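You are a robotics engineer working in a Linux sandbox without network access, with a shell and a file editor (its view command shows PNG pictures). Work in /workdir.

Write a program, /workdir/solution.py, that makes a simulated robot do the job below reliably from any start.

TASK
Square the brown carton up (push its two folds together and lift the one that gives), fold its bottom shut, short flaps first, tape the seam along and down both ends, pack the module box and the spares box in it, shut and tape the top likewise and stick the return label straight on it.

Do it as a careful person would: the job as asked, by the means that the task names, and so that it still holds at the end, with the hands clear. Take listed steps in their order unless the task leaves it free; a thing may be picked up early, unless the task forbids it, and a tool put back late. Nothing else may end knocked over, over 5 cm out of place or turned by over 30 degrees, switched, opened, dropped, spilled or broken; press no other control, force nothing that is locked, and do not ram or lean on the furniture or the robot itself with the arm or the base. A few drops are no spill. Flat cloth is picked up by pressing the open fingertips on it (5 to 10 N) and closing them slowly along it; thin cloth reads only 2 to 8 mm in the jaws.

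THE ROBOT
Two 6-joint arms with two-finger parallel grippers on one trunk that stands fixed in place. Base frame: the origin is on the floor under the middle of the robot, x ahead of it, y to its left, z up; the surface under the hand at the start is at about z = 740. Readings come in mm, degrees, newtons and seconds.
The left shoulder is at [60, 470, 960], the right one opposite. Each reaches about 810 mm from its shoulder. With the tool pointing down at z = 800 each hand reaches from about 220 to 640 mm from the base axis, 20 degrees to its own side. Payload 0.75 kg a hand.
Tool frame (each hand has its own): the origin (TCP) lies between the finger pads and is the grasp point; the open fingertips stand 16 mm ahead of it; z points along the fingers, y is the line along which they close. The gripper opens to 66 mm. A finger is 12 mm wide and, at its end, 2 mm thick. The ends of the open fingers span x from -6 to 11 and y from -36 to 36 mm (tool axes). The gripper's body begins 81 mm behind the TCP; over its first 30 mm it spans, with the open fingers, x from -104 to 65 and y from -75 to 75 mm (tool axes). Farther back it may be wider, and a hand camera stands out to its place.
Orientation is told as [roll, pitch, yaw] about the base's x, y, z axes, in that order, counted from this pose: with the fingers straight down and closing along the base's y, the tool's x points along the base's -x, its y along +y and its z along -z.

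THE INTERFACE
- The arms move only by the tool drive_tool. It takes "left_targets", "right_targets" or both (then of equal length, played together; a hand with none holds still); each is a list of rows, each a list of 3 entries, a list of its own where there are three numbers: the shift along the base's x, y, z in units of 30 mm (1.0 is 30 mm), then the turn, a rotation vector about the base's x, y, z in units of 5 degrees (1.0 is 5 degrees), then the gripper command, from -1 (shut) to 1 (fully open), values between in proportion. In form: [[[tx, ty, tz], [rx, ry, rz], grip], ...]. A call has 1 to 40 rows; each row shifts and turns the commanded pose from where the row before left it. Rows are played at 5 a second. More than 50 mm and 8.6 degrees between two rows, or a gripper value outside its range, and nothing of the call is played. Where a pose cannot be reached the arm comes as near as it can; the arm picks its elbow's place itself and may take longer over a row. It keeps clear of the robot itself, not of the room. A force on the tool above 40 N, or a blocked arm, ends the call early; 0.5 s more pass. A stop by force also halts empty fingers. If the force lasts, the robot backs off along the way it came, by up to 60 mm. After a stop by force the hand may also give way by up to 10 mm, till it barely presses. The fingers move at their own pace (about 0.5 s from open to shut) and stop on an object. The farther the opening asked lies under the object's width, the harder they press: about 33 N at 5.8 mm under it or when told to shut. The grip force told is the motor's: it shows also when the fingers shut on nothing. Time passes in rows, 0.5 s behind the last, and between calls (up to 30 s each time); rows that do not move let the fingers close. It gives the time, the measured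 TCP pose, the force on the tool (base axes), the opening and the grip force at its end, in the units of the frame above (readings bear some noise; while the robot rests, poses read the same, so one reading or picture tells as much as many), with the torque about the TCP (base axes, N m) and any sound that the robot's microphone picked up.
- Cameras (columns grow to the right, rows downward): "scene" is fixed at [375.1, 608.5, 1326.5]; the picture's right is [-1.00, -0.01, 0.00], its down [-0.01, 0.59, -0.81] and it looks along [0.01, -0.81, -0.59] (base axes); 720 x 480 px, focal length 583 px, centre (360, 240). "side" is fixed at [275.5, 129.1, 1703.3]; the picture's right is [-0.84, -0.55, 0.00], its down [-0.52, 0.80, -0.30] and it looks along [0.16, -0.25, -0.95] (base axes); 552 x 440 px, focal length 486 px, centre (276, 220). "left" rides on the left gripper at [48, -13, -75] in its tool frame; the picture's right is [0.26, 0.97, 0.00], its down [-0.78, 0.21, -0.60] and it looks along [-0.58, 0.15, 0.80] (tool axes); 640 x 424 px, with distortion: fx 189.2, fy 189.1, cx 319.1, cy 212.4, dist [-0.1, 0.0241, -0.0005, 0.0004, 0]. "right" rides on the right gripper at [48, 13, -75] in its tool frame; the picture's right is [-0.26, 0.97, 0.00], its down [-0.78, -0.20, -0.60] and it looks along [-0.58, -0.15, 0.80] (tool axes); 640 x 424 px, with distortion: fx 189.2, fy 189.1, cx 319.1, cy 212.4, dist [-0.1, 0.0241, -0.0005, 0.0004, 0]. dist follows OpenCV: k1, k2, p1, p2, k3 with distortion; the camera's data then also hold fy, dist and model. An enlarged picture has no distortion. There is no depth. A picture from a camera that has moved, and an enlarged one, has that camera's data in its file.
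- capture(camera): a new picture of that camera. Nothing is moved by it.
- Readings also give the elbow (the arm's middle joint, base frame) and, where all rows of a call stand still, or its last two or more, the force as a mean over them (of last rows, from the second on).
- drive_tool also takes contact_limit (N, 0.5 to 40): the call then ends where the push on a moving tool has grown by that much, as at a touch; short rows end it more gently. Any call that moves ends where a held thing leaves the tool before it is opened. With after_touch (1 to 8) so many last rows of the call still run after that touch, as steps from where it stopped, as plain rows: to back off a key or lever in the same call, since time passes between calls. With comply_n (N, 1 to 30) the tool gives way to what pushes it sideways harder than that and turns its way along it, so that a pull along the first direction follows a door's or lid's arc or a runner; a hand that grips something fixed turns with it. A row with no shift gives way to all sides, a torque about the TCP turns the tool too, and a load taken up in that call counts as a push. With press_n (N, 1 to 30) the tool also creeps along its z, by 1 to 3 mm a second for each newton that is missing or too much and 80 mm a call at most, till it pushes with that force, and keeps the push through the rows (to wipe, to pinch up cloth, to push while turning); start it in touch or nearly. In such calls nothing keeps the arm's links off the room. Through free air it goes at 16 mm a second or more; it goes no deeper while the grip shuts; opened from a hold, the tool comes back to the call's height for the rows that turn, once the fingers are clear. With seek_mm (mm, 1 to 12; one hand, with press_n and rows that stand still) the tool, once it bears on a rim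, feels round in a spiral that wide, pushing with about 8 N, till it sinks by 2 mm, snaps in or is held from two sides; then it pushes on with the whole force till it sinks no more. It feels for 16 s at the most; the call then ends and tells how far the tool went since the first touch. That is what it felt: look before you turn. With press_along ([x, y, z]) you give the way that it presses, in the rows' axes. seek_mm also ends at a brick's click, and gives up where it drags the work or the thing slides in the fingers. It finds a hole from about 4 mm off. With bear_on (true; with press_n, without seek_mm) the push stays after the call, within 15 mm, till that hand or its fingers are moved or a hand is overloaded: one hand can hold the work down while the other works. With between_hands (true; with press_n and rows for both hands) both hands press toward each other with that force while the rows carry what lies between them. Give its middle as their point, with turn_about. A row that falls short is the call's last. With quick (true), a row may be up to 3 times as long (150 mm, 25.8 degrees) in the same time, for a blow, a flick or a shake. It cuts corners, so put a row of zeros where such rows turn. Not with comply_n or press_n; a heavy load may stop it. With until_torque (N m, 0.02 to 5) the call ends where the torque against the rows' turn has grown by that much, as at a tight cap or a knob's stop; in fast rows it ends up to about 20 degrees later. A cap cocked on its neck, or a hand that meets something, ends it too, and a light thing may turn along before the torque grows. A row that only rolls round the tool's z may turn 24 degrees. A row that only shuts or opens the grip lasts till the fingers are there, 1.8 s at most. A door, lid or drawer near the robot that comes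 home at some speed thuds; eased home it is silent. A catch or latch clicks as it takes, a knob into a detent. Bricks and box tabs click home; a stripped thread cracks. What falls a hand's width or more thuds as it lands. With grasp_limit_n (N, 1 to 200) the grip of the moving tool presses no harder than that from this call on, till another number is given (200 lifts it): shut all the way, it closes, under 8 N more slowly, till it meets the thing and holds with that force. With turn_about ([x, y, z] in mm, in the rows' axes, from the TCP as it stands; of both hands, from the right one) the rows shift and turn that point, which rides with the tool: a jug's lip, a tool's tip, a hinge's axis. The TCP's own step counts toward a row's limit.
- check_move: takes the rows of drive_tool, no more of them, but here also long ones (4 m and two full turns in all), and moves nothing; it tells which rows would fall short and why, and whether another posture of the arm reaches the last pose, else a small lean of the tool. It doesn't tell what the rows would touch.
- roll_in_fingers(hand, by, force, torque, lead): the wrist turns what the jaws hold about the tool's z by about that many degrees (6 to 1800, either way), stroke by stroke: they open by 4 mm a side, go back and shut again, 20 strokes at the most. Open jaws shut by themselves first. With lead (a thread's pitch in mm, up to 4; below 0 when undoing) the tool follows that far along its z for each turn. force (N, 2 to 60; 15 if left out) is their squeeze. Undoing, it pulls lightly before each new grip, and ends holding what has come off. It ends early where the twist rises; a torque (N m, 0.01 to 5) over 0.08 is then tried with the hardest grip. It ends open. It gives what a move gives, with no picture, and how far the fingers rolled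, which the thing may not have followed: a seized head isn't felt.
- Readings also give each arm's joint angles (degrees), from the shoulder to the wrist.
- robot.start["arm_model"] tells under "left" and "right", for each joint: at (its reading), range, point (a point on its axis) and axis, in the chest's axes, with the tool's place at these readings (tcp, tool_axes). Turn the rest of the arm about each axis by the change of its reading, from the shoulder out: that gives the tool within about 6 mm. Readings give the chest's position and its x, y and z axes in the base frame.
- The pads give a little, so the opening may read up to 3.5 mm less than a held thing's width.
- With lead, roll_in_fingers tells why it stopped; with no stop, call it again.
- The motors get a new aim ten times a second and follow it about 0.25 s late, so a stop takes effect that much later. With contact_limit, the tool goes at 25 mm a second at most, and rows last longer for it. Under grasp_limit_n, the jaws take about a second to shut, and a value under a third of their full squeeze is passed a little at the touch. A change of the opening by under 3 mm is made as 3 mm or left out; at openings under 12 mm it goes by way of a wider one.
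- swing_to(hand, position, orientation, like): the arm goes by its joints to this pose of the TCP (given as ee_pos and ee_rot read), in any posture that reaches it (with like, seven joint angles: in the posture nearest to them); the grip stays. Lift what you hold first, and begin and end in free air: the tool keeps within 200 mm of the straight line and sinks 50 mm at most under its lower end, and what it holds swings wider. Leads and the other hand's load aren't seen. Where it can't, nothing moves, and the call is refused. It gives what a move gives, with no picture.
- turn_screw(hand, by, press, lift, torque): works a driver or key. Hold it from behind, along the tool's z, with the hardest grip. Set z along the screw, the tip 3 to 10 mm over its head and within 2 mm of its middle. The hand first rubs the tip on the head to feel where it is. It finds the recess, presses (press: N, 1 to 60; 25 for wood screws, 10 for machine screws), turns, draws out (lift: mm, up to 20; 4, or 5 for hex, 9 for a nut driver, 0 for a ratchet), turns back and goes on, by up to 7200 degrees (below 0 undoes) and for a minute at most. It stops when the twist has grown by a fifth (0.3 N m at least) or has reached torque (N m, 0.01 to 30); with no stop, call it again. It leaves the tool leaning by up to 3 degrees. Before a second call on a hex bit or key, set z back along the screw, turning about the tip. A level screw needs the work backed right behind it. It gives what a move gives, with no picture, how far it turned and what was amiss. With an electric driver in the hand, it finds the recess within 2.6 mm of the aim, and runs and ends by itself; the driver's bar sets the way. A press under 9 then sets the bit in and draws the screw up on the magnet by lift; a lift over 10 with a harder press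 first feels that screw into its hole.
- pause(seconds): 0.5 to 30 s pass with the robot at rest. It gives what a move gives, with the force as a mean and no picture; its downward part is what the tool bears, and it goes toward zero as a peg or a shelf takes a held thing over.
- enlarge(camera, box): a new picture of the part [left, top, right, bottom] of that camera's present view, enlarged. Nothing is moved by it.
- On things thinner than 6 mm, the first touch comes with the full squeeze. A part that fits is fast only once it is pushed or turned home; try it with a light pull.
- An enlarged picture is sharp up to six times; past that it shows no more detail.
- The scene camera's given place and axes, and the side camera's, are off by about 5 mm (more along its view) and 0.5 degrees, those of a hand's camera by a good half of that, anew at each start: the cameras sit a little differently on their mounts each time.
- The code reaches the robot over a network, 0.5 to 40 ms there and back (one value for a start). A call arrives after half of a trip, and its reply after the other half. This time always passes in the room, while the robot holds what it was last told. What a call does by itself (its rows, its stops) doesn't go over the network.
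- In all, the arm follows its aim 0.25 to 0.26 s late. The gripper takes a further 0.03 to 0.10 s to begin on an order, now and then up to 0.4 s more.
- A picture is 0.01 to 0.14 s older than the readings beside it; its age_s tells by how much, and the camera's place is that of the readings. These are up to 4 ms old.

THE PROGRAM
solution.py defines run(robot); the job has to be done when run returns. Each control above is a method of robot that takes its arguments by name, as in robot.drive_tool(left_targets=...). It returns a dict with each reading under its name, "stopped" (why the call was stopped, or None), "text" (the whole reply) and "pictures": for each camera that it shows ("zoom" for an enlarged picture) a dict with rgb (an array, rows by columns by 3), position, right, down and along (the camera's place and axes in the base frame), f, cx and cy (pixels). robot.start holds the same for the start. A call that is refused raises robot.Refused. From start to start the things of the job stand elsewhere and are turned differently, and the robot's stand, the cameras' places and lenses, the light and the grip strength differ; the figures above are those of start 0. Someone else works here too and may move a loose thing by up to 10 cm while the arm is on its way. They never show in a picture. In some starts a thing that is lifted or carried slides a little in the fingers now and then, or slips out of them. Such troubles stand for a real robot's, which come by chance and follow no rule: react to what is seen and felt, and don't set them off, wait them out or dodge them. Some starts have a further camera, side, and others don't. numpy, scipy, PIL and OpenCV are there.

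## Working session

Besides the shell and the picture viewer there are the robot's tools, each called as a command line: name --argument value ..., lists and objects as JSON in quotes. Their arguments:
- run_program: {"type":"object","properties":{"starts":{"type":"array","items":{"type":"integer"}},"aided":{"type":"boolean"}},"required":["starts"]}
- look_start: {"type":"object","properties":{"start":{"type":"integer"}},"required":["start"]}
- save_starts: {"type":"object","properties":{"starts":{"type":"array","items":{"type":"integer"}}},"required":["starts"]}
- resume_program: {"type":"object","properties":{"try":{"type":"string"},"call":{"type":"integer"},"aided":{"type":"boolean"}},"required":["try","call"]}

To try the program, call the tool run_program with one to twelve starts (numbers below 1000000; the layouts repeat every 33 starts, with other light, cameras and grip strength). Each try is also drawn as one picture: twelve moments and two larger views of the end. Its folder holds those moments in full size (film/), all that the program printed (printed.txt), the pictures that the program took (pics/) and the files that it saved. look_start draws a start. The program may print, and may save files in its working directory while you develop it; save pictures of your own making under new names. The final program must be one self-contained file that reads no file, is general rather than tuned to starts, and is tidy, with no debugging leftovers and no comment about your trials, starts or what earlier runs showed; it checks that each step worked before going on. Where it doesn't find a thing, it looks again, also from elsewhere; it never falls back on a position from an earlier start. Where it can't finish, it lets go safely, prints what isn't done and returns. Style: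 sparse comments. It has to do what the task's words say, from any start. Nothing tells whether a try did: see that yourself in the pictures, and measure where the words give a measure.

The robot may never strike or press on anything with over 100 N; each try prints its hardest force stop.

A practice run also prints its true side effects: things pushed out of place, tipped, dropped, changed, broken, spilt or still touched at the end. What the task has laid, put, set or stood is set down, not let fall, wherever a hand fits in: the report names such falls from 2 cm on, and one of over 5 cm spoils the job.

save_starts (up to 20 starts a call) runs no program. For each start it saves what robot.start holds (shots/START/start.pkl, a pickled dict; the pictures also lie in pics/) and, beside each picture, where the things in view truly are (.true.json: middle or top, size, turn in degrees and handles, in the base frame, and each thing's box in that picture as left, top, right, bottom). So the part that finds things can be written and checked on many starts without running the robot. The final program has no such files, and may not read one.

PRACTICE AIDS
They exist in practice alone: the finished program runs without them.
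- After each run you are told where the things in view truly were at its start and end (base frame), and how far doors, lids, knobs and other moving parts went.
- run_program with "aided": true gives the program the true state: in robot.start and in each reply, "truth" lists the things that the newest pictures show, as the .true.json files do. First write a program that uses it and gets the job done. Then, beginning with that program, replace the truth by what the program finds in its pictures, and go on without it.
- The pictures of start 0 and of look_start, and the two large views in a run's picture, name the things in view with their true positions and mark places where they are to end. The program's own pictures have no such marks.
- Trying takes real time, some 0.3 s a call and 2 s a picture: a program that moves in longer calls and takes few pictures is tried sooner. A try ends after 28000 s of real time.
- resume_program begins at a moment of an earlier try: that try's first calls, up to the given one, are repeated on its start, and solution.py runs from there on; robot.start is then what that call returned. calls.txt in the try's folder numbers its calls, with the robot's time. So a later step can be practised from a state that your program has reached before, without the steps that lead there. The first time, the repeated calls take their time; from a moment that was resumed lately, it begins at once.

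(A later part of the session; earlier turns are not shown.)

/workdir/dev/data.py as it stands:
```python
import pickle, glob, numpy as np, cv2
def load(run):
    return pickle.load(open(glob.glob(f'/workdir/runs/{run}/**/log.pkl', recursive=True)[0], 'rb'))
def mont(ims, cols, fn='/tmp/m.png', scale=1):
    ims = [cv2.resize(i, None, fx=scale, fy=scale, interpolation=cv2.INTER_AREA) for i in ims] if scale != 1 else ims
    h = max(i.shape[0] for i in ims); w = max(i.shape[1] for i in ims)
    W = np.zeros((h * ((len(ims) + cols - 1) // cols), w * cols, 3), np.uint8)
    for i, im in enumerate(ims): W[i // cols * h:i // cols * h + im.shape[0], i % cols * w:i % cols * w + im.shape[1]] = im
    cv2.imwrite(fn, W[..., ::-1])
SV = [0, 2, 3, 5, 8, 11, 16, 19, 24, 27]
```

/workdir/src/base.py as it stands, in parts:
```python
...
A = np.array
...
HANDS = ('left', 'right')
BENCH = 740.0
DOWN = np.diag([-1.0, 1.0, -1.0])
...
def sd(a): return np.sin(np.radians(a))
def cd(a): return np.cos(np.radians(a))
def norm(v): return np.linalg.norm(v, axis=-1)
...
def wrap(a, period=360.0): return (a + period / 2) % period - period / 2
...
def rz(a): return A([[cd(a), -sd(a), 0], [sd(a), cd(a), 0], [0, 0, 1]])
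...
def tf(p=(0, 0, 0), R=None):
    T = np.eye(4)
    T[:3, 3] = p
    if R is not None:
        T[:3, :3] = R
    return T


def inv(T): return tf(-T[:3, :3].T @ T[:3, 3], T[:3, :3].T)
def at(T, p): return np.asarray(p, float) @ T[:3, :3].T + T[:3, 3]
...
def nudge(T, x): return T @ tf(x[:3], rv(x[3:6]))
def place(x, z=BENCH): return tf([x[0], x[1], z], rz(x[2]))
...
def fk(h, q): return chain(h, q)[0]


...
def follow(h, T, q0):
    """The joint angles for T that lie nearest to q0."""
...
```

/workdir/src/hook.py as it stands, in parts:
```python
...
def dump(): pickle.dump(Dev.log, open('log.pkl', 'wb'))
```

View /tmp/m.png

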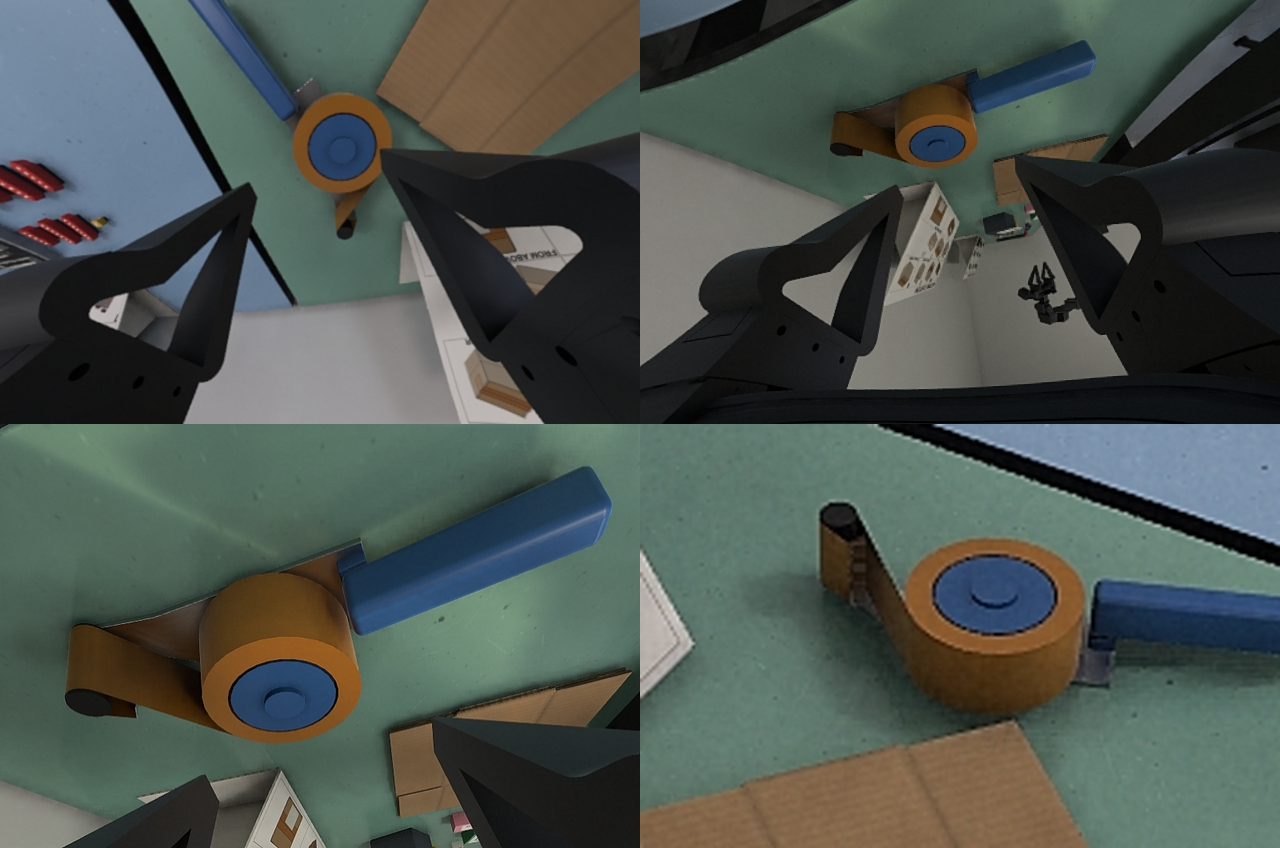

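```bash
cd /workdir/src; cat > view.py <<'EOF'

# ---------------------------------------------------------------- pictures

HUES = {'card': (0.23, 0.33), 'bench': (-0.25, 0.13), 'green': (-0.62, 0.40), 'tape': (0.42, 0.78),
        'pink': (0.42, -0.06), 'blue': (-0.45, -0.36), 'pale': (-0.17, -0.15), 'grey': (0.0, 0.02)}
COLOURS = [*HUES, 'dark', 'white']


def colours(*names): return A([c in names for c in COLOURS], np.float32)


def chroma(rgb):
    x = np.log(rgb + 4.0)
    return x[..., :2] - x[..., 1:]


def sample(image, uv):
    uv = uv.astype(np.float32)
    parts = [cv2.remap(image[..., i:i + 4], uv, None, cv2.INTER_LINEAR) for i in range(0, image.shape[2], 4)]
    return np.dstack(parts)


class Camera:
    """`error` holds the offsets of the six joints that carry the camera, then those of its mount."""

    def __init__(self, name):
        self.name, self.error = name, np.zeros(12)
        self.sigma = A([2.5, 2.5, 2.5, 4, 4, 5, 2, 2, 2, 0.3, 0.3, 0.3] if name in HANDS else [0] * 6 + [4, 4, 6, 0.5, 0.5, 0.5])
        self.gain = np.ones(3, np.float32)

    def balance(self, pictures):
        """Set the colours and the brightness by the bench."""
        rgb = np.concatenate([cv2.blur(p, (5, 5))[::4, ::4].reshape(-1, 3) for p in pictures]).astype(np.float32)
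        rgb = rgb[rgb[:, 1] > 45]
        hue = HUES['bench']
        for reach in (0.2, 0.15, 0.1, 0.07):
            near = norm(chroma(rgb) - hue) < reach
            if near.sum() < 200:
                return
            hue = np.median(chroma(rgb[near]), axis=0)
        red, blue = np.exp((HUES['bench'] - hue) * [1, -1])
        self.gain = A([red, 1, blue], np.float32) * 115 / np.median(rgb[near, 1]).astype(np.float32)


class View:
    """A picture, and where it was taken from."""

    def __init__(self, picture, camera, q=None, read=np.eye(4)):
        self.camera, self.q, self.rgb, self.sorted = camera, q, picture['rgb'], None
        self.f, self.c = A([picture['f'], picture.get('fy', picture['f'])]), A([picture['cx'], picture['cy']])
        self.dist = A(picture.get('dist', np.zeros(5)), float)
        R = Rotation.from_matrix(np.column_stack([picture[k] for k in ('right', 'down', 'along')])).as_matrix()
        self.mount = inv(read) @ tf(picture['position'], R)

    def hand(self, error=None):
        error = self.camera.error if error is None else error
        return np.eye(4) if self.q is None else fk(self.camera.name, self.q + error[:6])

    def pose(self, error=None):
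        error = self.camera.error if error is None else error
        return self.hand(error) @ nudge(self.mount, error[6:])

    def project(self, X, T=None):
        T = self.pose() if T is None else T
        d = (np.asarray(X, float) - T[:3, 3]) @ T[:3, :3]
        x = d[..., :2] / np.maximum(d[..., 2:], 1e-3)
        k1, k2, p1, p2, k3 = self.dist
        r2, a, b = np.minimum((x**2).sum(-1, keepdims=True), 9.0), x[..., :1], x[..., 1:]
        skew = np.concatenate([2 * p1 * a * b + p2 * (r2 + 2 * a * a), p1 * (r2 + 2 * b * b) + 2 * p2 * a * b], -1)
        return (x * (1 + r2 * (k1 + r2 * (k2 + r2 * k3))) + skew * (r2 < 9)) * self.f + self.c

    def image(self):
        """For each pixel, its share in each of COLOURS, and then its red, green and blue."""
        if self.sorted is None:
            rgb = cv2.GaussianBlur(self.rgb * self.camera.gain, (0, 0), 0.6)
            top, hue = rgb.max(-1, keepdims=True), chroma(rgb)
            fade = np.clip(top / (top + 12) / 0.89, 0.3, 1)
            d = np.dstack([((hue - fade * A(c, np.float32))**2).sum(-1) for c in HUES.values()])
            p = np.exp((d.min(-1, keepdims=True) - d) / 0.01)
            p /= p.sum(-1, keepdims=True)
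            dark, white = np.clip((85 - top) / 20, 0, 1), np.clip((top - 120) / 25, 0, 1)
            pale, grey = p[..., -2:-1], p[..., -1:]
            self.sorted = np.dstack([p[..., :-2], pale * (1 - dark), grey * (1 - dark - white), (pale + grey) * dark,
                                     grey * white, rgb]).astype(np.float32)
        return self.sorted

    def shows(self, X):
        """The colours seen at a grid of points."""
        return sample(self.image()[..., :-3], np.clip(self.project(X), -9, 9999))
EOF
cat > shape.py <<'EOF'

# ---------------------------------------------------------------- shapes

CUBE = A([[x, y, z] for x in (-1, 1) for y in (-1, 1) for z in (-1, 1)], float)[
    [[0, 1, 3, 2], [4, 6, 7, 5], [0, 4, 5, 1], [2, 3, 7, 6], [0, 2, 6, 4], [1, 5, 7, 3]]]
TINTED = colours(*COLOURS[:7])
SURFACES = {'card': (colours('card', 'tape'), TINTED - colours('card', 'tape')),
            'pink': (colours('pink'), TINTED - colours('pink')),
            'green': (colours('green'), TINTED - colours('green')),
            'blue': (colours('blue'), TINTED - colours('blue', 'pale')),
            'tape': (colours('tape'), TINTED - colours('tape')),
            'dark': (colours('dark'), colours('bench')),
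            'white': (colours('white', 'grey'), colours('dark', 'bench', 'card', 'tape')),
            'other': (colours(), colours())}
INSIDE, OUTSIDE = A(list(SURFACES.values())).transpose(1, 0, 2)


def block(centre, size): return CUBE * A(size) / 2 + centre


def drum(centre, radius, z0, z1, n=20):
    a = np.arange(n + 1) * 360 / n
    low, high = (np.column_stack([centre[0] + radius * cd(a), centre[1] + radius * sd(a), 0 * a + z]) for z in (z0, z1))
    return A([[low[i], low[i + 1], high[i + 1], high[i]] for i in range(n)] +
             [[[*centre[:2], z1], *high[i:i + 3]] for i in range(0, n, 2)])


class Thing:
    """A thing on the bench: `x` is its place (x, y, yaw), `parts` are its faces by their surface."""

    def __init__(self, name, period, parts, stencil=(), level=17.0):
        self.name, self.period, self.parts, self.stencil, self.level = name, period, parts, stencil, level
        self.x, self.sigma = None, A([15.0, 15, 8])
        self.kinds = np.concatenate([[list(SURFACES).index(kind)] * len(faces) for kind, faces in parts])
        self.local = np.concatenate([faces for _, faces in parts])

    def pose(self, x=None): return place(self.x if x is None else x)
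    def faces(self, x): return at(self.pose(x), self.local)


def box(name, colour, size):
    thing = Thing(name, 180, [(colour, block([0, 0, size[2] / 2], size))],
                  [(colours(colour), block([0, 0, 0], A(size) + 6)), (colours(colour, 'white', 'grey'), block([0, 0, 0], A(size) - 16))])
    thing.size = A(size, float)
    return thing


ROLLER = A([141.5, -51, 0])


def tape_gun():
    handle, roll, hub = block([-89, -16, 29], [128, 26, 32]), drum((36, 9), 53.8, 5, 53), drum((36, 9), 37, 52, 54)
    roller, strip = drum(ROLLER, 12.5, 5, 53, 8), block([0, 0, 29], [105, 1, 48]) @ rz(-42).T + [112, -3, 0]
    plate = A([[[-45, -30, 2], [135, -58, 2], [60, 30, 2], [-45, 12, 2]]], float)
    return Thing('tape gun', 360, [('blue', handle), ('tape', roll), ('blue', hub), ('other', roller), ('other', strip), ('other', plate)],
                 [(colours('blue'), handle), (colours('tape'), roll), (colours('blue'), hub), (colours('tape'), strip)], 40.0)


def label_feeder():
    body, label = block([0, 33, 37.25], [120, 118, 74.5]), block([0, 0, 75], [64, 100, 0.4])
    return Thing('label feeder', 360, [('dark', body), ('white', label)],
                 [(colours('dark'), body), (colours('white', 'grey'), label)], 75.0)


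def flat_carton():
    slab = block([70, 0, 6], [346, 238, 10])
    return Thing('carton', 180, [('card', slab)], [(colours('card'), slab)], 10.0)
EOF
cat > see.py <<'EOF'

# ---------------------------------------------------------------- finding things

CELL = 5.0
GRID = np.dstack(np.meshgrid(np.arange(100, 801, CELL), np.arange(-800, 701, CELL), indexing='ij'))


def level(z): return np.dstack([GRID, np.full(GRID.shape[:2], z)])


def spot(views, thing, near=None, within=150):
    """Match a thing's stencil with what the views show from above; returns its place and the share that matched."""
    shown = A([v.shows(level(BENCH + thing.level)) for v in views])
    hidden = colours('dark', 'grey') * (1 - np.max([c for c, _ in thing.stencil], axis=0))
    weight = (shown @ (1 - hidden)).sum(0)
    plan = shown.sum(0) / np.maximum(weight, 0.5 + 0.15 * len(views))[..., None]
    own = np.max([c for c, _ in thing.stencil], axis=0)
    maps = [plan @ c for c, _ in thing.stencil] + [plan @ ((1 - own) * (1 - hidden)) - plan @ (own * TINTED)]
    n = int(max(norm(faces[..., :2]).max() for _, faces in thing.stencil) / CELL) + 6
    allowed = np.ones(GRID.shape[:2]) if near is None else norm(GRID - near[:2]) < within
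    best = -1, None
    for yaw in np.arange(-180, thing.period - 180, 6.0):
        index = np.zeros((2 * n + 1, 2 * n + 1), np.uint8)
        for i, (_, faces) in enumerate(thing.stencil):
            corners = (faces.reshape(-1, 3) @ rz(yaw).T)[:, 1::-1] / CELL + n
            cv2.fillConvexPoly(index, cv2.convexHull((corners * 16).astype(np.int32)), i + 1, shift=4)
        index[(cv2.dilate(index, np.ones((9, 9))) > 0) & (cv2.dilate(index, np.ones((3, 3))) == 0)] = len(maps)
        score = sum(cv2.filter2D(m.astype(np.float32), -1, (index == i + 1).astype(np.float32) / max((index == i + 1).sum(), 1),
                                 borderType=cv2.BORDER_CONSTANT) for i, m in enumerate(maps)) * allowed / len(maps)
        i = np.unravel_index(score.argmax(), score.shape)
        if score[i] > best[0]:
            best = score[i], A([*GRID[i], yaw])
    return best[1], best[0]


def first_hit(faces, eye, rays):
    """The nearest face that each ray meets (-1 for none), and how far along the ray."""
    n = np.cross(faces[:, 2] - faces[:, 0], faces[:, 3] - faces[:, 1])
    slope = rays @ n.T
    t = ((faces[:, 0] - eye) * n).sum(1) / np.where(np.abs(slope) < 1e-9, 1e-9, slope)
    hit = t > 0
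    for i in range(4):
        m = np.cross(n, faces[:, (i + 1) % 4] - faces[:, i])
        hit &= ((eye - faces[:, i]) * m).sum(1) + t * (rays @ m.T) >= 0
    t = np.where(hit, t, np.inf)
    return np.where(hit.any(1), t.argmin(1), -1), t.min(1)


def on_edges(faces, edge, s):
    a, b = faces.reshape(-1, 3)[edge], np.roll(faces, -1, 1).reshape(-1, 3)[edge]
    return a + s[:, None] * (b - a)


def outline(view, T, faces, kinds):
    """Points where a face borders on another surface: edge, place along it, pixel and outward normal."""
    eye, side = T[:3, 3], (np.roll(faces, -1, 1) - faces).reshape(-1, 3)
    count = np.minimum(norm(side) * view.f[0] / np.maximum(norm(faces.reshape(-1, 3) + side / 2 - eye), 60) / 6 + 0.7, 30).astype(int)
    edge = np.repeat(np.arange(len(side)), count)
    s = (np.arange(len(edge)) - np.repeat(np.cumsum(count) - count, count) + 0.5) / np.repeat(count, count)
    X = on_edges(faces, edge, s)
    uv = view.project(X, T)
    keep = ((X - eye) @ T[:3, 2] > 0.45 * norm(X - eye)) & (uv > 5).all(1) & (uv < A(view.rgb.shape[1::-1]) - 6).all(1)
    edge, s, X, uv = edge[keep], s[keep], X[keep], uv[keep]
    out = np.cross(side[edge], X - eye)
    out *= (0.02 / np.maximum(norm(out), 1e-9) * np.sign(((X - faces.mean(1)[edge // 4]) * out).sum(1)))[:, None]
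    inner, outer = (first_hit(faces, eye, X - eye + k * out)[0] for k in (-1, 1))
    keep = (inner == edge // 4) & ((outer < 0) | (kinds[outer] != kinds[inner])) & INSIDE[kinds[inner]].any(1)
    along = view.project(X + 0.01 * side[edge], T) - uv
    normal = along[:, ::-1] * [1, -1] / np.maximum(norm(along), 1e-9)[:, None]
    normal *= np.sign(((view.project(X + out, T) - uv) * normal).sum(1))[:, None]
    return edge[keep], s[keep], uv[keep], normal[keep]


def find_edges(view, uv, normal, kinds, reach, w=3):
    """How far along each normal the edge lies in the picture, and how clear it is."""
    t = np.arange(-reach - w, reach + w + 1.0)
    P, side = uv[:, None] + t[:, None] * normal[:, None], normal[:, None, ::-1] * [1, -1]
    line = sum(sample(view.image(), P + k * side) for k in (-1, 0, 1)) / 3
    own, other = (np.einsum('ijk,ik->ij', line[..., :-3], m[kinds]) for m in (INSIDE, OUTSIDE))
    n = len(t) - 2 * w
    score = sum(own[:, k:k + n] for k in range(w)) * sum(other[:, w + 1 + k:w + 1 + k + n] for k in range(w)) / w**2
    t, step = t[w:-w], norm(line[:, w + 1:w + 1 + n, -3:] - line[:, w - 1:w - 1 + n, -3:])**2
    best = (score * np.exp(-0.2 * (t / reach)**2)).argmax(1)
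    step *= np.abs(np.arange(n) - best[:, None]) <= 2
    return (step * t).sum(1) / np.maximum(step.sum(1), 1e-6), score[np.arange(len(uv)), best]


def jacobian(f, x):
    r = f(x)
    return r, np.column_stack([(f(x + 0.01 * e) - r) / 0.01 for e in np.eye(len(x))])


def fit(views, things, cameras=(), reaches=(16, 10, 6, 4, 3), others=()):
    """Move the things, and correct the cameras, till the outlines lie on the edges in the pictures."""
    x = np.concatenate([t.x for t in things] + [c.error for c in cameras])
    prior = np.concatenate([t.x for t in things] + [np.zeros(12) for _ in cameras])
    sigma = np.concatenate([t.sigma for t in [*things, *cameras]])
    cuts, free = np.cumsum([len(t.sigma) for t in [*things, *cameras]])[:-1], sigma > 0
    kinds = np.concatenate([t.kinds for t in [*things, *others]])
    owner = np.concatenate([[i] * len(t.kinds) for i, t in enumerate([*things, *others])])

    def scene(values):
        x[free] = values
        parts = np.split(x, cuts)
        errors = dict(zip(cameras, parts[len(things):]))
        return (np.concatenate([t.faces(p) for t, p in zip(things, parts)] + [t.faces(t.x) for t in others]),
                [v.pose(errors.get(v.camera)) for v in views])

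    def misses(values):
        faces, poses = scene(values)
        return np.concatenate([((v.project(on_edges(faces, edge, s), T) - uv) * normal).sum(1)
                               for v, T, (edge, s, uv, normal, _) in zip(views, poses, found)])

    now = x[free]
    for reach in reaches:
        faces, poses = scene(now)
        found = []
        for v, T in zip(views, poses):
            edge, s, uv, normal = outline(v, T, faces, kinds)
            off, score = find_edges(v, uv, normal, kinds[edge // 4], reach) if len(uv) else (s, s)
            keep = (score > 0.25) & (owner[edge // 4] < len(things))
            found.append([a[keep] for a in (edge, s, uv + off[:, None] * normal, normal, score)])
        score = np.concatenate([f[4] for f in found])
        r, J = jacobian(misses, now)
        step = 0 * now
        for c in np.geomspace(reach, max(0.8, reach / 6), 8):
            weight = score / (1 + ((r + J @ step) / c)**2)**2 / max(1.5, reach / 3)**2
            H = (J.T * weight) @ J + np.diag(sigma[free]**-2.0)
            step = -np.linalg.solve(H, (J.T * weight) @ r + (now - prior[free]) / sigma[free]**2)
        now = now + step
    x[free] = now
    doubt = np.zeros(len(x))
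    doubt[free] = np.sqrt(np.diag(np.linalg.inv(H)))
    good = owner[np.concatenate([f[0] for f in found]) // 4][np.abs(r + J @ step) < 1.5]
    fit.r = r + J @ step; fit.found = found
    for i, (thing, part, spread) in enumerate(zip(things, np.split(x, cuts), np.split(doubt, cuts))):
        thing.x, thing.doubt, thing.support = part, spread, int((good == i).sum())
    for camera, part in zip(cameras, np.split(x, cuts)[len(things):]):
        camera.error = part


def align(views, things):
    """A first correction of the cameras, from where each picture by itself shows the things."""
    cameras = list(dict.fromkeys(v.camera for v in views))
    seen = []
    for v in views:
        for i, thing in enumerate(things):
            x, share = spot([v], thing)
            middle = np.concatenate([f.reshape(-1, 3) for _, f in thing.stencil[:1]]).mean(0) * [1, 1, 0] + [0, 0, thing.level]
            if share > 0.7:
                X = at(place(x), middle)
                seen.append((v, i, v.project(X), X))
    start = A([np.median([X for _, k, _, X in seen if k == i] or [np.zeros(3)], axis=0) for i in range(len(things))])
    sigma = np.concatenate([np.tile([60, 60, 1], len(things))] + [c.sigma + 1e-6 for c in cameras])

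    def misses(u):
        x = u * sigma
        errors, places = dict(zip(cameras, x[start.size:].reshape(-1, 12))), start + x[:start.size].reshape(-1, 3)
        return np.concatenate([(v.project(places[i], v.pose(errors[v.camera])) - uv) * 150 / v.f for v, i, uv, _ in seen])

    if len(seen) < 8:
        return
    u = np.zeros(len(sigma))
    for c in (30, 20, 10, 6, 4, 4):
        r, J = jacobian(misses, u)
        weight = np.repeat(1 / (1 + (norm(r.reshape(-1, 2)) / c)**2)**2, 2) / 4
        u -= np.linalg.solve((J.T * weight) @ J + np.eye(len(u)), (J.T * weight) @ r + u)
    align.seen, align.r = seen, norm(r.reshape(-1, 2))
    for camera, error in zip(cameras, (u * sigma)[start.size:].reshape(-1, 12)):
        camera.error = error
EOF
cd ../dev; cat > off.py <<'EOF'
import time, sys
from data import *
for f in ('base', 'view', 'shape', 'see'): exec(open(f'/workdir/src/{f}.py').read())
np.set_printoptions(suppress=True, linewidth=220, precision=1)
def read(r, h): return tf(r[h + '_ee_pos'], Rotation.from_euler('xyz', r[h + '_ee_rot'], degrees=True).as_matrix() @ DOWN)
def view(e, cams):
    h = e['h']; p = e['r']['pictures'][h]
    if h not in HANDS: return View(p, cams[h])
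    T = read(e['r'], h); rough = np.delete(A(e['r'][h + '_joint angles'], float), 2)
    return View(p, cams[h], follow(h, T, rough), T)
def truth(L):
    t = {}
    for e in L: t.update({x['name']: x for x in e['r'].get('truth', [])})
    return t
def overlay(v, things, scale=1, found=None):
    img = cv2.resize(np.clip(v.rgb * v.camera.gain, 0, 255).astype(np.uint8), None, fx=scale, fy=scale, interpolation=cv2.INTER_CUBIC)
    E = outline(v, v.pose(), np.concatenate([t.faces(t.x) for t in things]), np.concatenate([t.kinds for t in things]))
    for pts, col in ((E[2], (255, 0, 255)),) + (((found[2], (255, 255, 0)),) if found else ()):
        for u in pts: cv2.circle(img, tuple((((u + 0.5) * scale - 0.5) * 16).round().astype(int)), 14, col, -1, cv2.LINE_AA, 4)
    return img
PAL = A([(170,120,70),(90,150,120),(0,200,0),(255,140,0),(255,120,190),(0,60,255),(150,190,240),(128,128,128),(0,0,0),(255,255,255)], np.float32)
def painted(v): return (v.image()[..., :-3] @ PAL).astype(np.uint8)
def survey_views(run):
    L = load(run); cams = {c: Camera(c) for c in (*HANDS, 'scene')}
    for c in cams: cams[c].balance([e['r']['pictures'][c]['rgb'] for e in L if e['h'] == c and e['tag'] in ('', 'survey')])
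    return L, cams, [view(e, cams) for e in L if e['tag'] in ('', 'survey')]
def make(): return [flat_carton(), box('module box', 'pink', (160, 52, 30)), box('spares box', 'green', (95, 50, 32)), tape_gun(), label_feeder()]
TN = ['brown carton', 'module box', 'spares box', 'blue tape gun', 'return label']
EOF
cat > a1.py <<'EOF'
exec(open('off.py').read())
ims = []
for s in (0, 5, 11, 19):
    L, cams, V = survey_views(f'081_start{s}')
    print(s, [c.gain.round(2).tolist() for c in cams.values()])
    ims += [painted(V[i])[:330, :640] for i in (0, 8, 9)]
mont(ims, 3, scale=0.85)
EOF
python3 a1.py
```

```text
0 [[1.0700000524520874, 1.059999942779541, 1.100000023841858], [0.949999988079071, 0.9700000286102295, 1.0], [1.1100000143051147, 1.1200000047683716, 1.1399999856948853]]
5 [[1.149999976158142, 1.1100000143051147, 1.0499999523162842], [1.1699999570846558, 1.1399999856948853, 1.0499999523162842], [1.340000033378601, 1.2899999618530273, 1.2200000286102295]]
11 [[1.340000033378601, 1.2799999713897705, 1.190000057220459], [1.090000033378601, 1.059999942779541, 0.9300000071525574], [1.350000023841858, 1.340000033378601, 1.2699999809265137]]
19 [[1.25, 1.2899999618530273, 1.2799999713897705], [1.2300000190734863, 1.190000057220459, 1.1299999952316284], [1.2999999523162842, 1.4199999570846558, 1.4500000476837158]]
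```

View /tmp/m.png

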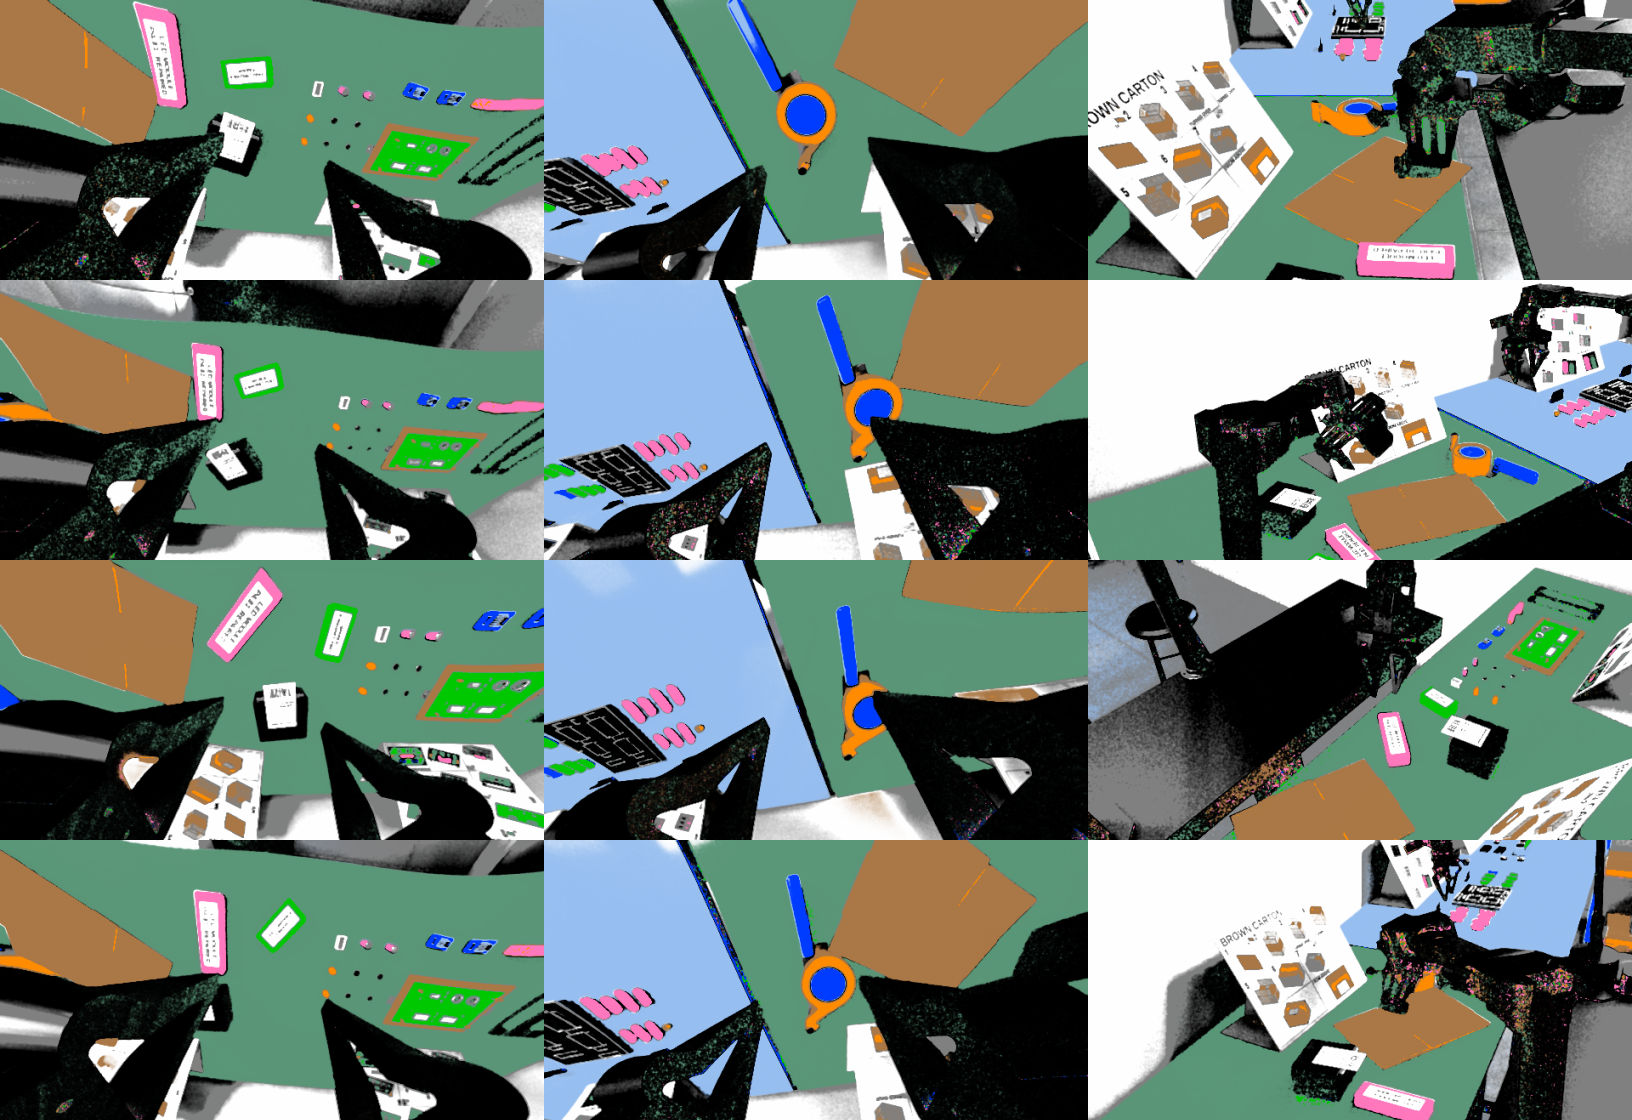

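```bash
cd /workdir/src; python3 - <<'EOF'
s=open('view.py').read()
s=s.replace("""            p /= p.sum(-1, keepdims=True)
""","""            black = np.clip((46 - top) / 12, 0, 1)
            p = (1 - black) * p / p.sum(-1, keepdims=True) + black * np.eye(len(HUES))[-1]
""")
open('view.py','w').write(s)
EOF
cd ../dev; cat > a2.py <<'EOF'
exec(open('off.py').read())
def errs(things, t):
    out = []
    for th, n in zip(things, TN):
        g = t[n]; x = th.x.copy()
        if n == 'brown carton' and x[2] > 0: x = A([*at(place(x), [140, 0, 0])[:2], x[2] - 180])
        out.append(A([x[0] - g['centre'][0], x[1] - g['centre'][1], wrap(x[2] - g['yaw'], th.period)]))
    return ' '.join(str(e.round(1)) for e in out)
res = {}
for s in map(int, sys.argv[1:]):
    L, cams, V = survey_views(f'081_start{s}'); t = truth(L); things = make(); t0 = time.time()
    align(V, things[:4]); print(s, 'align', len(align.seen), np.sort(align.r)[[len(align.r) // 2, -3, -2, -1]], [sum(i == k for _, i, _, _ in align.seen) for k in range(4)], f'{time.time() - t0:.1f}s')
    sh = []
    for th in things: th.x, q = spot(V, th); sh.append(round(q, 2))
    print('  spot', sh, errs(things, t), f'{time.time() - t0:.1f}s')
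    fit(V, things, list(cams.values()))
    print('  fit', errs(things, t), [th.support for th in things], f'rms {np.median(np.abs(fit.r)) * 1.48:.2f} {time.time() - t0:.1f}s')
    print('  ', *[c.error for c in cams.values()])
    pickle.dump(([th.x for th in things], {c: cams[c].error for c in cams}), open(f'/tmp/cal{s}.pkl', 'wb'))
mont([overlay(V[i], things, found=fit.found[i])[:300] for i in (0, 1, 2, 3, 7, 8, 9, 12, 14)], 3)
EOF
python3 a2.py 0 5 11 27
```

```text
0 align 34 [1.4 2.9 3.7 3.9] [10, 12, 12, 0] 27.2s
  spot [np.float64(0.94), np.float64(0.81), np.float64(0.82), np.float64(0.6), np.float64(0.7)] [ 3.  1. -1.] [ 5. -5. -3.] [ 4. -5.  2.] [  2.   4. -11.] [ 1. -2. -2.] 30.2s
  fit [ 2.4 -5.3  0. ] [ 5.7 -1.3 -0.1] [ 7.2 -0.1 -0.7] [ 5.7 -2.7 -1.2] [ 6.3 -1.2  0.4] [703, 450, 296, 450, 603] rms 0.61 32.6s
   [ 0.7  0.  -0.  -1.4 -2.3  2.1 -2.1  1.2 -0.  -0.  -0.   0. ] [ 0.1  0.1 -0.4 -1.5 -0.7 -1.5  1.3 -1.2 -0.7  0.   0.2  0.1] [ 0.   0.   0.   0.   0.   0.  -3.  -2.7 -5.3 -0.5 -0.   0.2]
5 align 31 [0.6 1.7 2.6 6.9] [11, 8, 11, 1] 26.4s
  spot [np.float64(0.93), np.float64(0.82), np.float64(0.8), np.float64(0.58), np.float64(0.64)] [-1.  9.  2.] [ 7.  4. -1.] [4. 2. 0.] [ 6.  5. -4.] [-4.  0.  8.] 29.4s
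  fit [8.1 5.2 1.9] [6.9 6.1 1. ] [5.5 7.2 1.5] [14.7  3.8  0.6] [6.3 8.7 1.3] [718, 385, 289, 547, 485] rms 0.75 31.6s
   [-1.2 -0.1 -0.1  0.   0.8 -1.   1.4 -1.5 -2.9 -0.1  0.3  0.2] [ 0.7  0.5 -1.  -1.6 -1.8 -0.9 -1.5 -1.1 -1.2 -0.2 -0.1 -0. ] [  0.    0.    0.    0.    0.    0.   -1.1   0.2 -14.3  -0.2   0.   -0.6]
11 align 24 [1.  2.6 4.2 5.3] [9, 8, 6, 1] 25.0s
  spot [np.float64(0.9), np.float64(0.83), np.float64(0.81), np.float64(0.56), np.float64(0.66)] [-10.   3.   4.] [-7. -1.  1.] [-8. -4. -5.] [-2. -2. -9.] [-7.  0. -2.] 27.9s
  fit [-1.8 -0.5  0.8] [-2.2  3.4  0.2] [-2.6  4.2  0.4] [ 2.9 -4.2  0.4] [-1.5  4.  -0.1] [611, 348, 113, 390, 430] rms 0.87 29.8s
   [-0.2 -0.4  0.5 -0.7  0.6 -2.8 -1.9  0.4 -4.2  0.1 -0.1 -0. ] [-0.5  1.1 -1.5 -0.8  2.4  1.4 -0.2  3.5 -0.5 -0.1 -0.2 -0.1] [ 0.   0.   0.   0.   0.   0.  -0.1 -0.8  2.   0.2 -0.   0.1]
27 align 29 [ 1.5 14.2 24.  27. ] [9, 11, 9, 0] 23.7s
  spot [np.float64(0.92), np.float64(0.8), np.float64(0.77), np.float64(0.56), np.float64(0.64)] [-11.   4.   4.] [-12.  -3.  -2.] [-10.  -1.   1.] [ 1. 10. -2.] [-16.  -3.  -4.] 26.5s
  fit [-0.8 -2.4  0.6] [-2.8  3.3  0.5] [-3.6  4.2  0.1] [2.9 4.3 3.5] [-4.1  5.6  0.7] [774, 413, 245, 491, 492] rms 0.64 28.8s
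   [ 0.1  0.4 -0.6 -2.2  3.1 -6.4  1.4  0.   3.1 -0.2  0.3  0.2] [ 0.  -0.3  0.3  1.8 -0.6  0.3  0.9  0.2 -4.7 -0.2 -0.  -0. ] [ 0.   0.   0.   0.   0.   0.   0.8  2.  -5.6 -0.1 -0.3  0.1]
```

View /tmp/m.png

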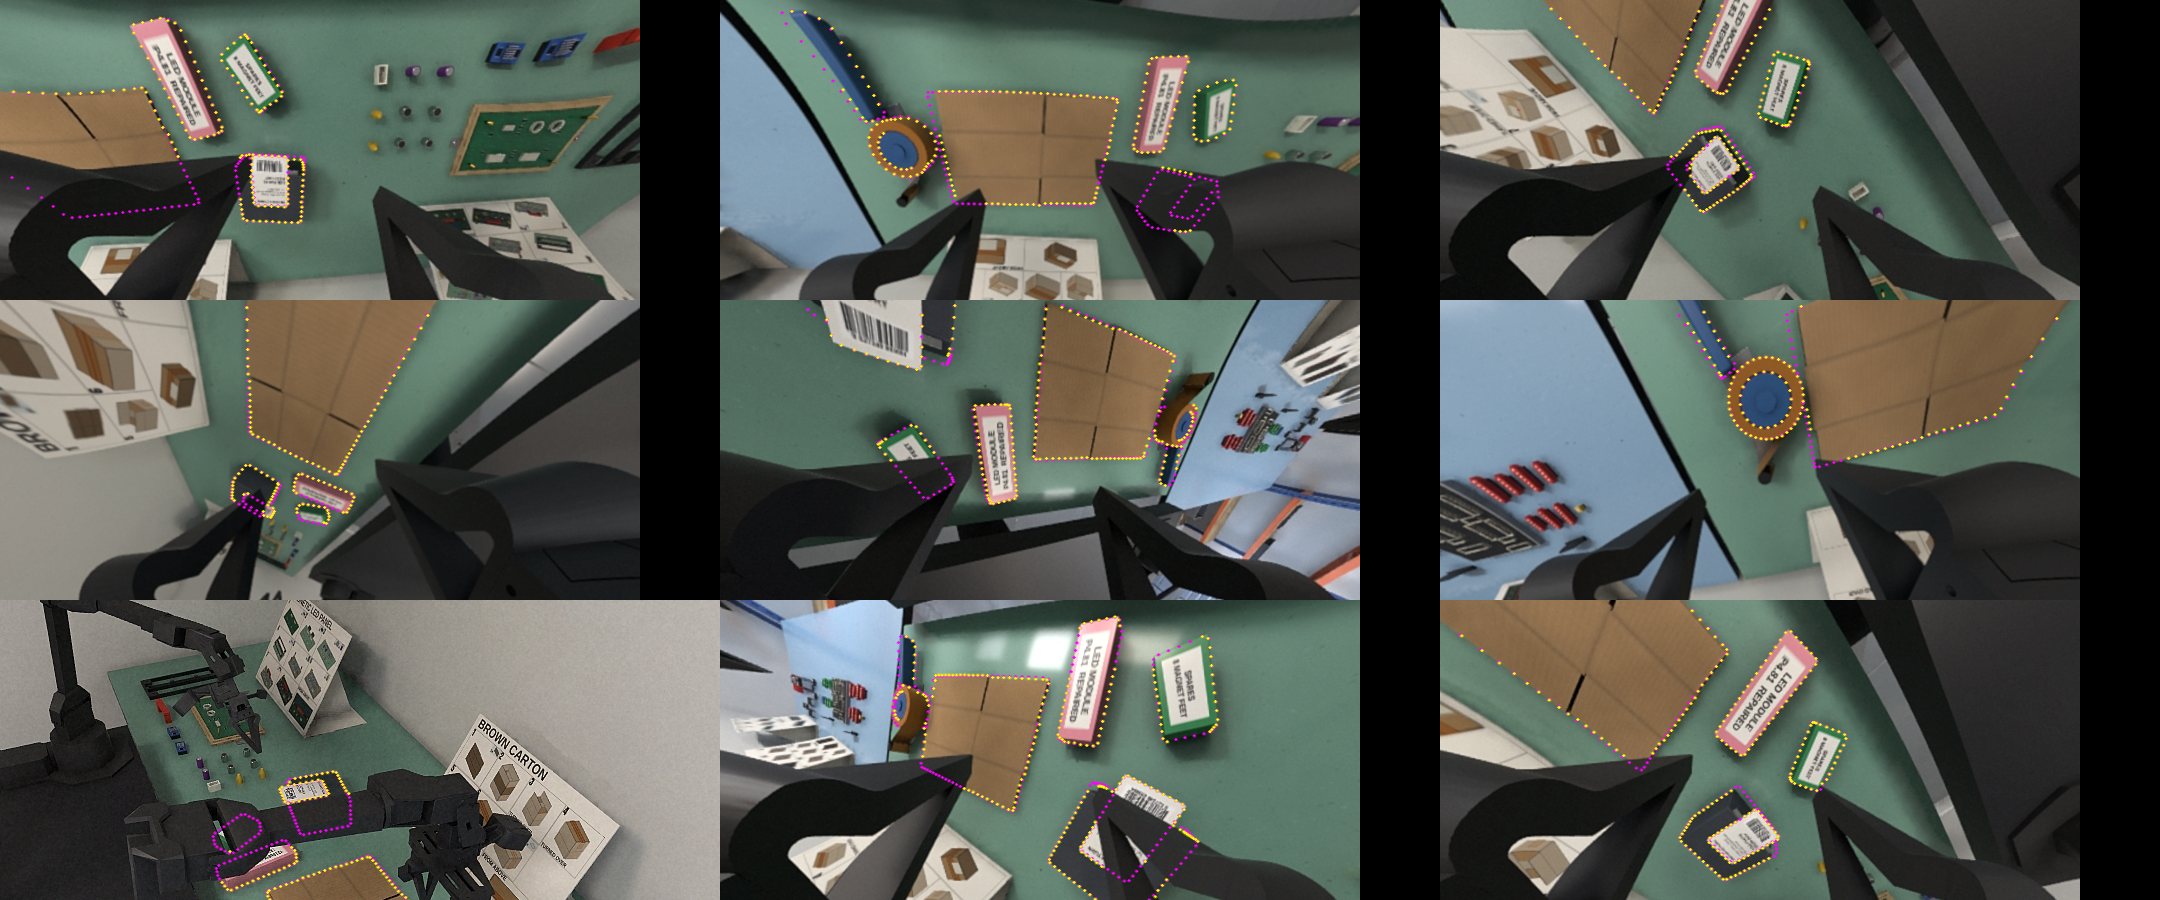

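```bash
cd /workdir/dev; cat > a3.py <<'EOF'
exec(open('off.py').read())
class Dim(Thing):
    def __init__(self, fn, d0, ds, g):
        self.fn = fn; super().__init__('', 360, fn(A(d0, float)))
        self.x = A([*g['centre'][:2], g['yaw'], *d0], float); self.sigma = A([.3, .3, .3, *ds], float)
    def faces(self, x): return at(place(x), np.concatenate([f for _, f in self.fn(x[3:])]))
def span(x0, x1, y0, y1, z0, z1): return block([(x0 + x1) / 2, (y0 + y1) / 2, (z0 + z1) / 2], [x1 - x0, y1 - y0, z1 - z0])
def carton(d):
    s = span(d[0], d[1], -d[2], d[2], d[3], d[4]); return [('card', s)]
def gun(d):
    h = block([0, 0, 0], d[:3]) @ rz(d[3]).T + d[4:7]
    return [('blue', h), ('tape', drum(d[7:9], d[9], d[10], d[11])), ('blue', drum(d[7:9], d[12], d[11] - 1, d[11] + .5))] + tape_gun().parts[3:]
def feeder(d): return [('dark', span(-d[0], d[0], d[1], d[2], 0, d[3])), ('white', span(-d[4], d[4], d[5], d[6], d[7] - .2, d[7] + .2))]
bx = lambda c: (lambda d: [(c, block([0, 0, d[2] / 2], d))])
D = []
for s in map(int, sys.argv[1:]):
    L, cams, V = survey_views(f'081_start{s}'); t = truth(L); V = [view(e, cams) for e in L]
    g = [t[n] for n in TN]
    things = [Dim(carton, [-103, 240, 119, 1, 11], [3] * 5, g[0]), Dim(bx('pink'), [160, 52, 30], [1] * 3, g[1]), Dim(bx('green'), [95, 50, 32], [1] * 3, g[2]),
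              Dim(gun, [128, 24, 32, -3, -89, -16, 29, 36, 9, 53.8, 5, 53, 37], [4] * 13, g[3]), Dim(feeder, [60, -24, 92, 74, 32, -50, 50, 75], [3, 3, 3, .2, 2, 2, 2, .3], g[4])]
    for c, e in pickle.load(open(f'/tmp/cal{s}.pkl', 'rb'))[1].items(): cams[c].error = e
    fit(V, things, list(cams.values()), reaches=(8, 6, 6, 4, 3, 3))
    print(s, f'rms {np.median(np.abs(fit.r)) * 1.48:.2f}', *[th.x[3:] for th in things], sep='\n   ')
    print('  ', *[c.error for c in cams.values()])
mont([overlay(V[i], things, 2, found=fit.found[i])[:500, 200:1100] for i in (1, 8, -4, -3)], 2)
EOF
python3 a3.py 0 5 11 27
```

```text
0
   rms 0.57
   [-97.9 236.4 118.8  -0.3   8.8]
   [159.6  51.8  29.7]
   [94.4 49.  31.9]
   [128.6  18.7  30.2   0.1 -86.  -18.2  27.   38.9   9.4  53.9   4.   52.2  37. ]
   [ 58.8 -16.3  91.4  73.9  32.2 -49.4  51.3  75.2]
   [ 1.   0.2  0.4 -1.2 -2.4  2.6 -2.1  1.1 -2.8 -0.3  0.   0.1] [ 0.7  0.   0.2 -1.4 -1.  -1.2 -0.1 -1.  -0.5  0.1  0.3  0.3] [ 0.   0.   0.   0.   0.   0.   3.1 -3.  -1.4 -0.6 -0.1  0. ]
5
   rms 0.55
   [-97.6 236.2 119.1   1.9  11.1]
   [159.7  52.   30.1]
   [94.4 49.4 32. ]
   [126.9  19.2  28.8   0.5 -83.9 -15.5  31.   39.9  12.9  53.1   6.8  56.5  36.4]
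   [ 58.9 -16.6  90.4  73.9  32.5 -50.8  50.8  75. ]
   [-0.2  0.  -0.1  0.   0.6 -0.6  1.3 -1.1 -2.6  0.1  0.4  0.2] [ 1.1 -0.1  0.4 -1.4 -2.3 -0.2 -2.  -0.3 -1.4 -0.1 -0.1 -0.1] [ 0.   0.   0.   0.   0.   0.   3.8  2.4 -4.5 -0.2  0.2 -0.4]
11
   rms 0.61
   [-96.7 242.4 117.9   3.4   8.7]
   [159.9  51.7  29.8]
   [94.7 49.8 31.2]
   [128.1  19.5  30.4  -0.7 -90.4 -20.1  28.7  34.5   5.4  53.7   6.1  52.9  36.7]
   [ 58.9 -17.1  90.8  73.9  32.3 -50.7  50.4  75.1]
   [ 0.1  0.2 -0.4 -0.9  0.9 -2.6 -1.9  0.3 -3.   0.2 -0.2 -0.1] [-0.4  0.7 -0.8 -0.8  2.   1.8 -0.7  1.2  3.4 -0.1 -0.1 -0.1] [ 0.   0.   0.   0.   0.   0.  -0.3  1.4  3.5  0.2 -0.1  0.3]
27
   rms 0.65
   [-98.2 233.5 119.5   4.8   9.3]
   [159.7  51.3  30.1]
   [94.7 48.9 31.9]
   [127.5  19.5  28.    0.4 -86.2 -16.   28.6  38.1  12.3  53.8   6.8  53.5  36.9]
   [ 59.2 -18.1  89.   73.9  32.4 -52.2  49.2  75. ]
   [ 0.3  0.5 -1.  -2.3  3.  -6.5  1.7  0.5  6.6  0.2  0.2  0.1] [-0.3 -0.1  0.2  1.7 -0.6  0.4  1.2  0.5 -5.5 -0.3 -0.1 -0.1] [ 0.   0.   0.   0.   0.   0.   0.4  2.4 -4.3 -0.2 -0.1  0.4]
```

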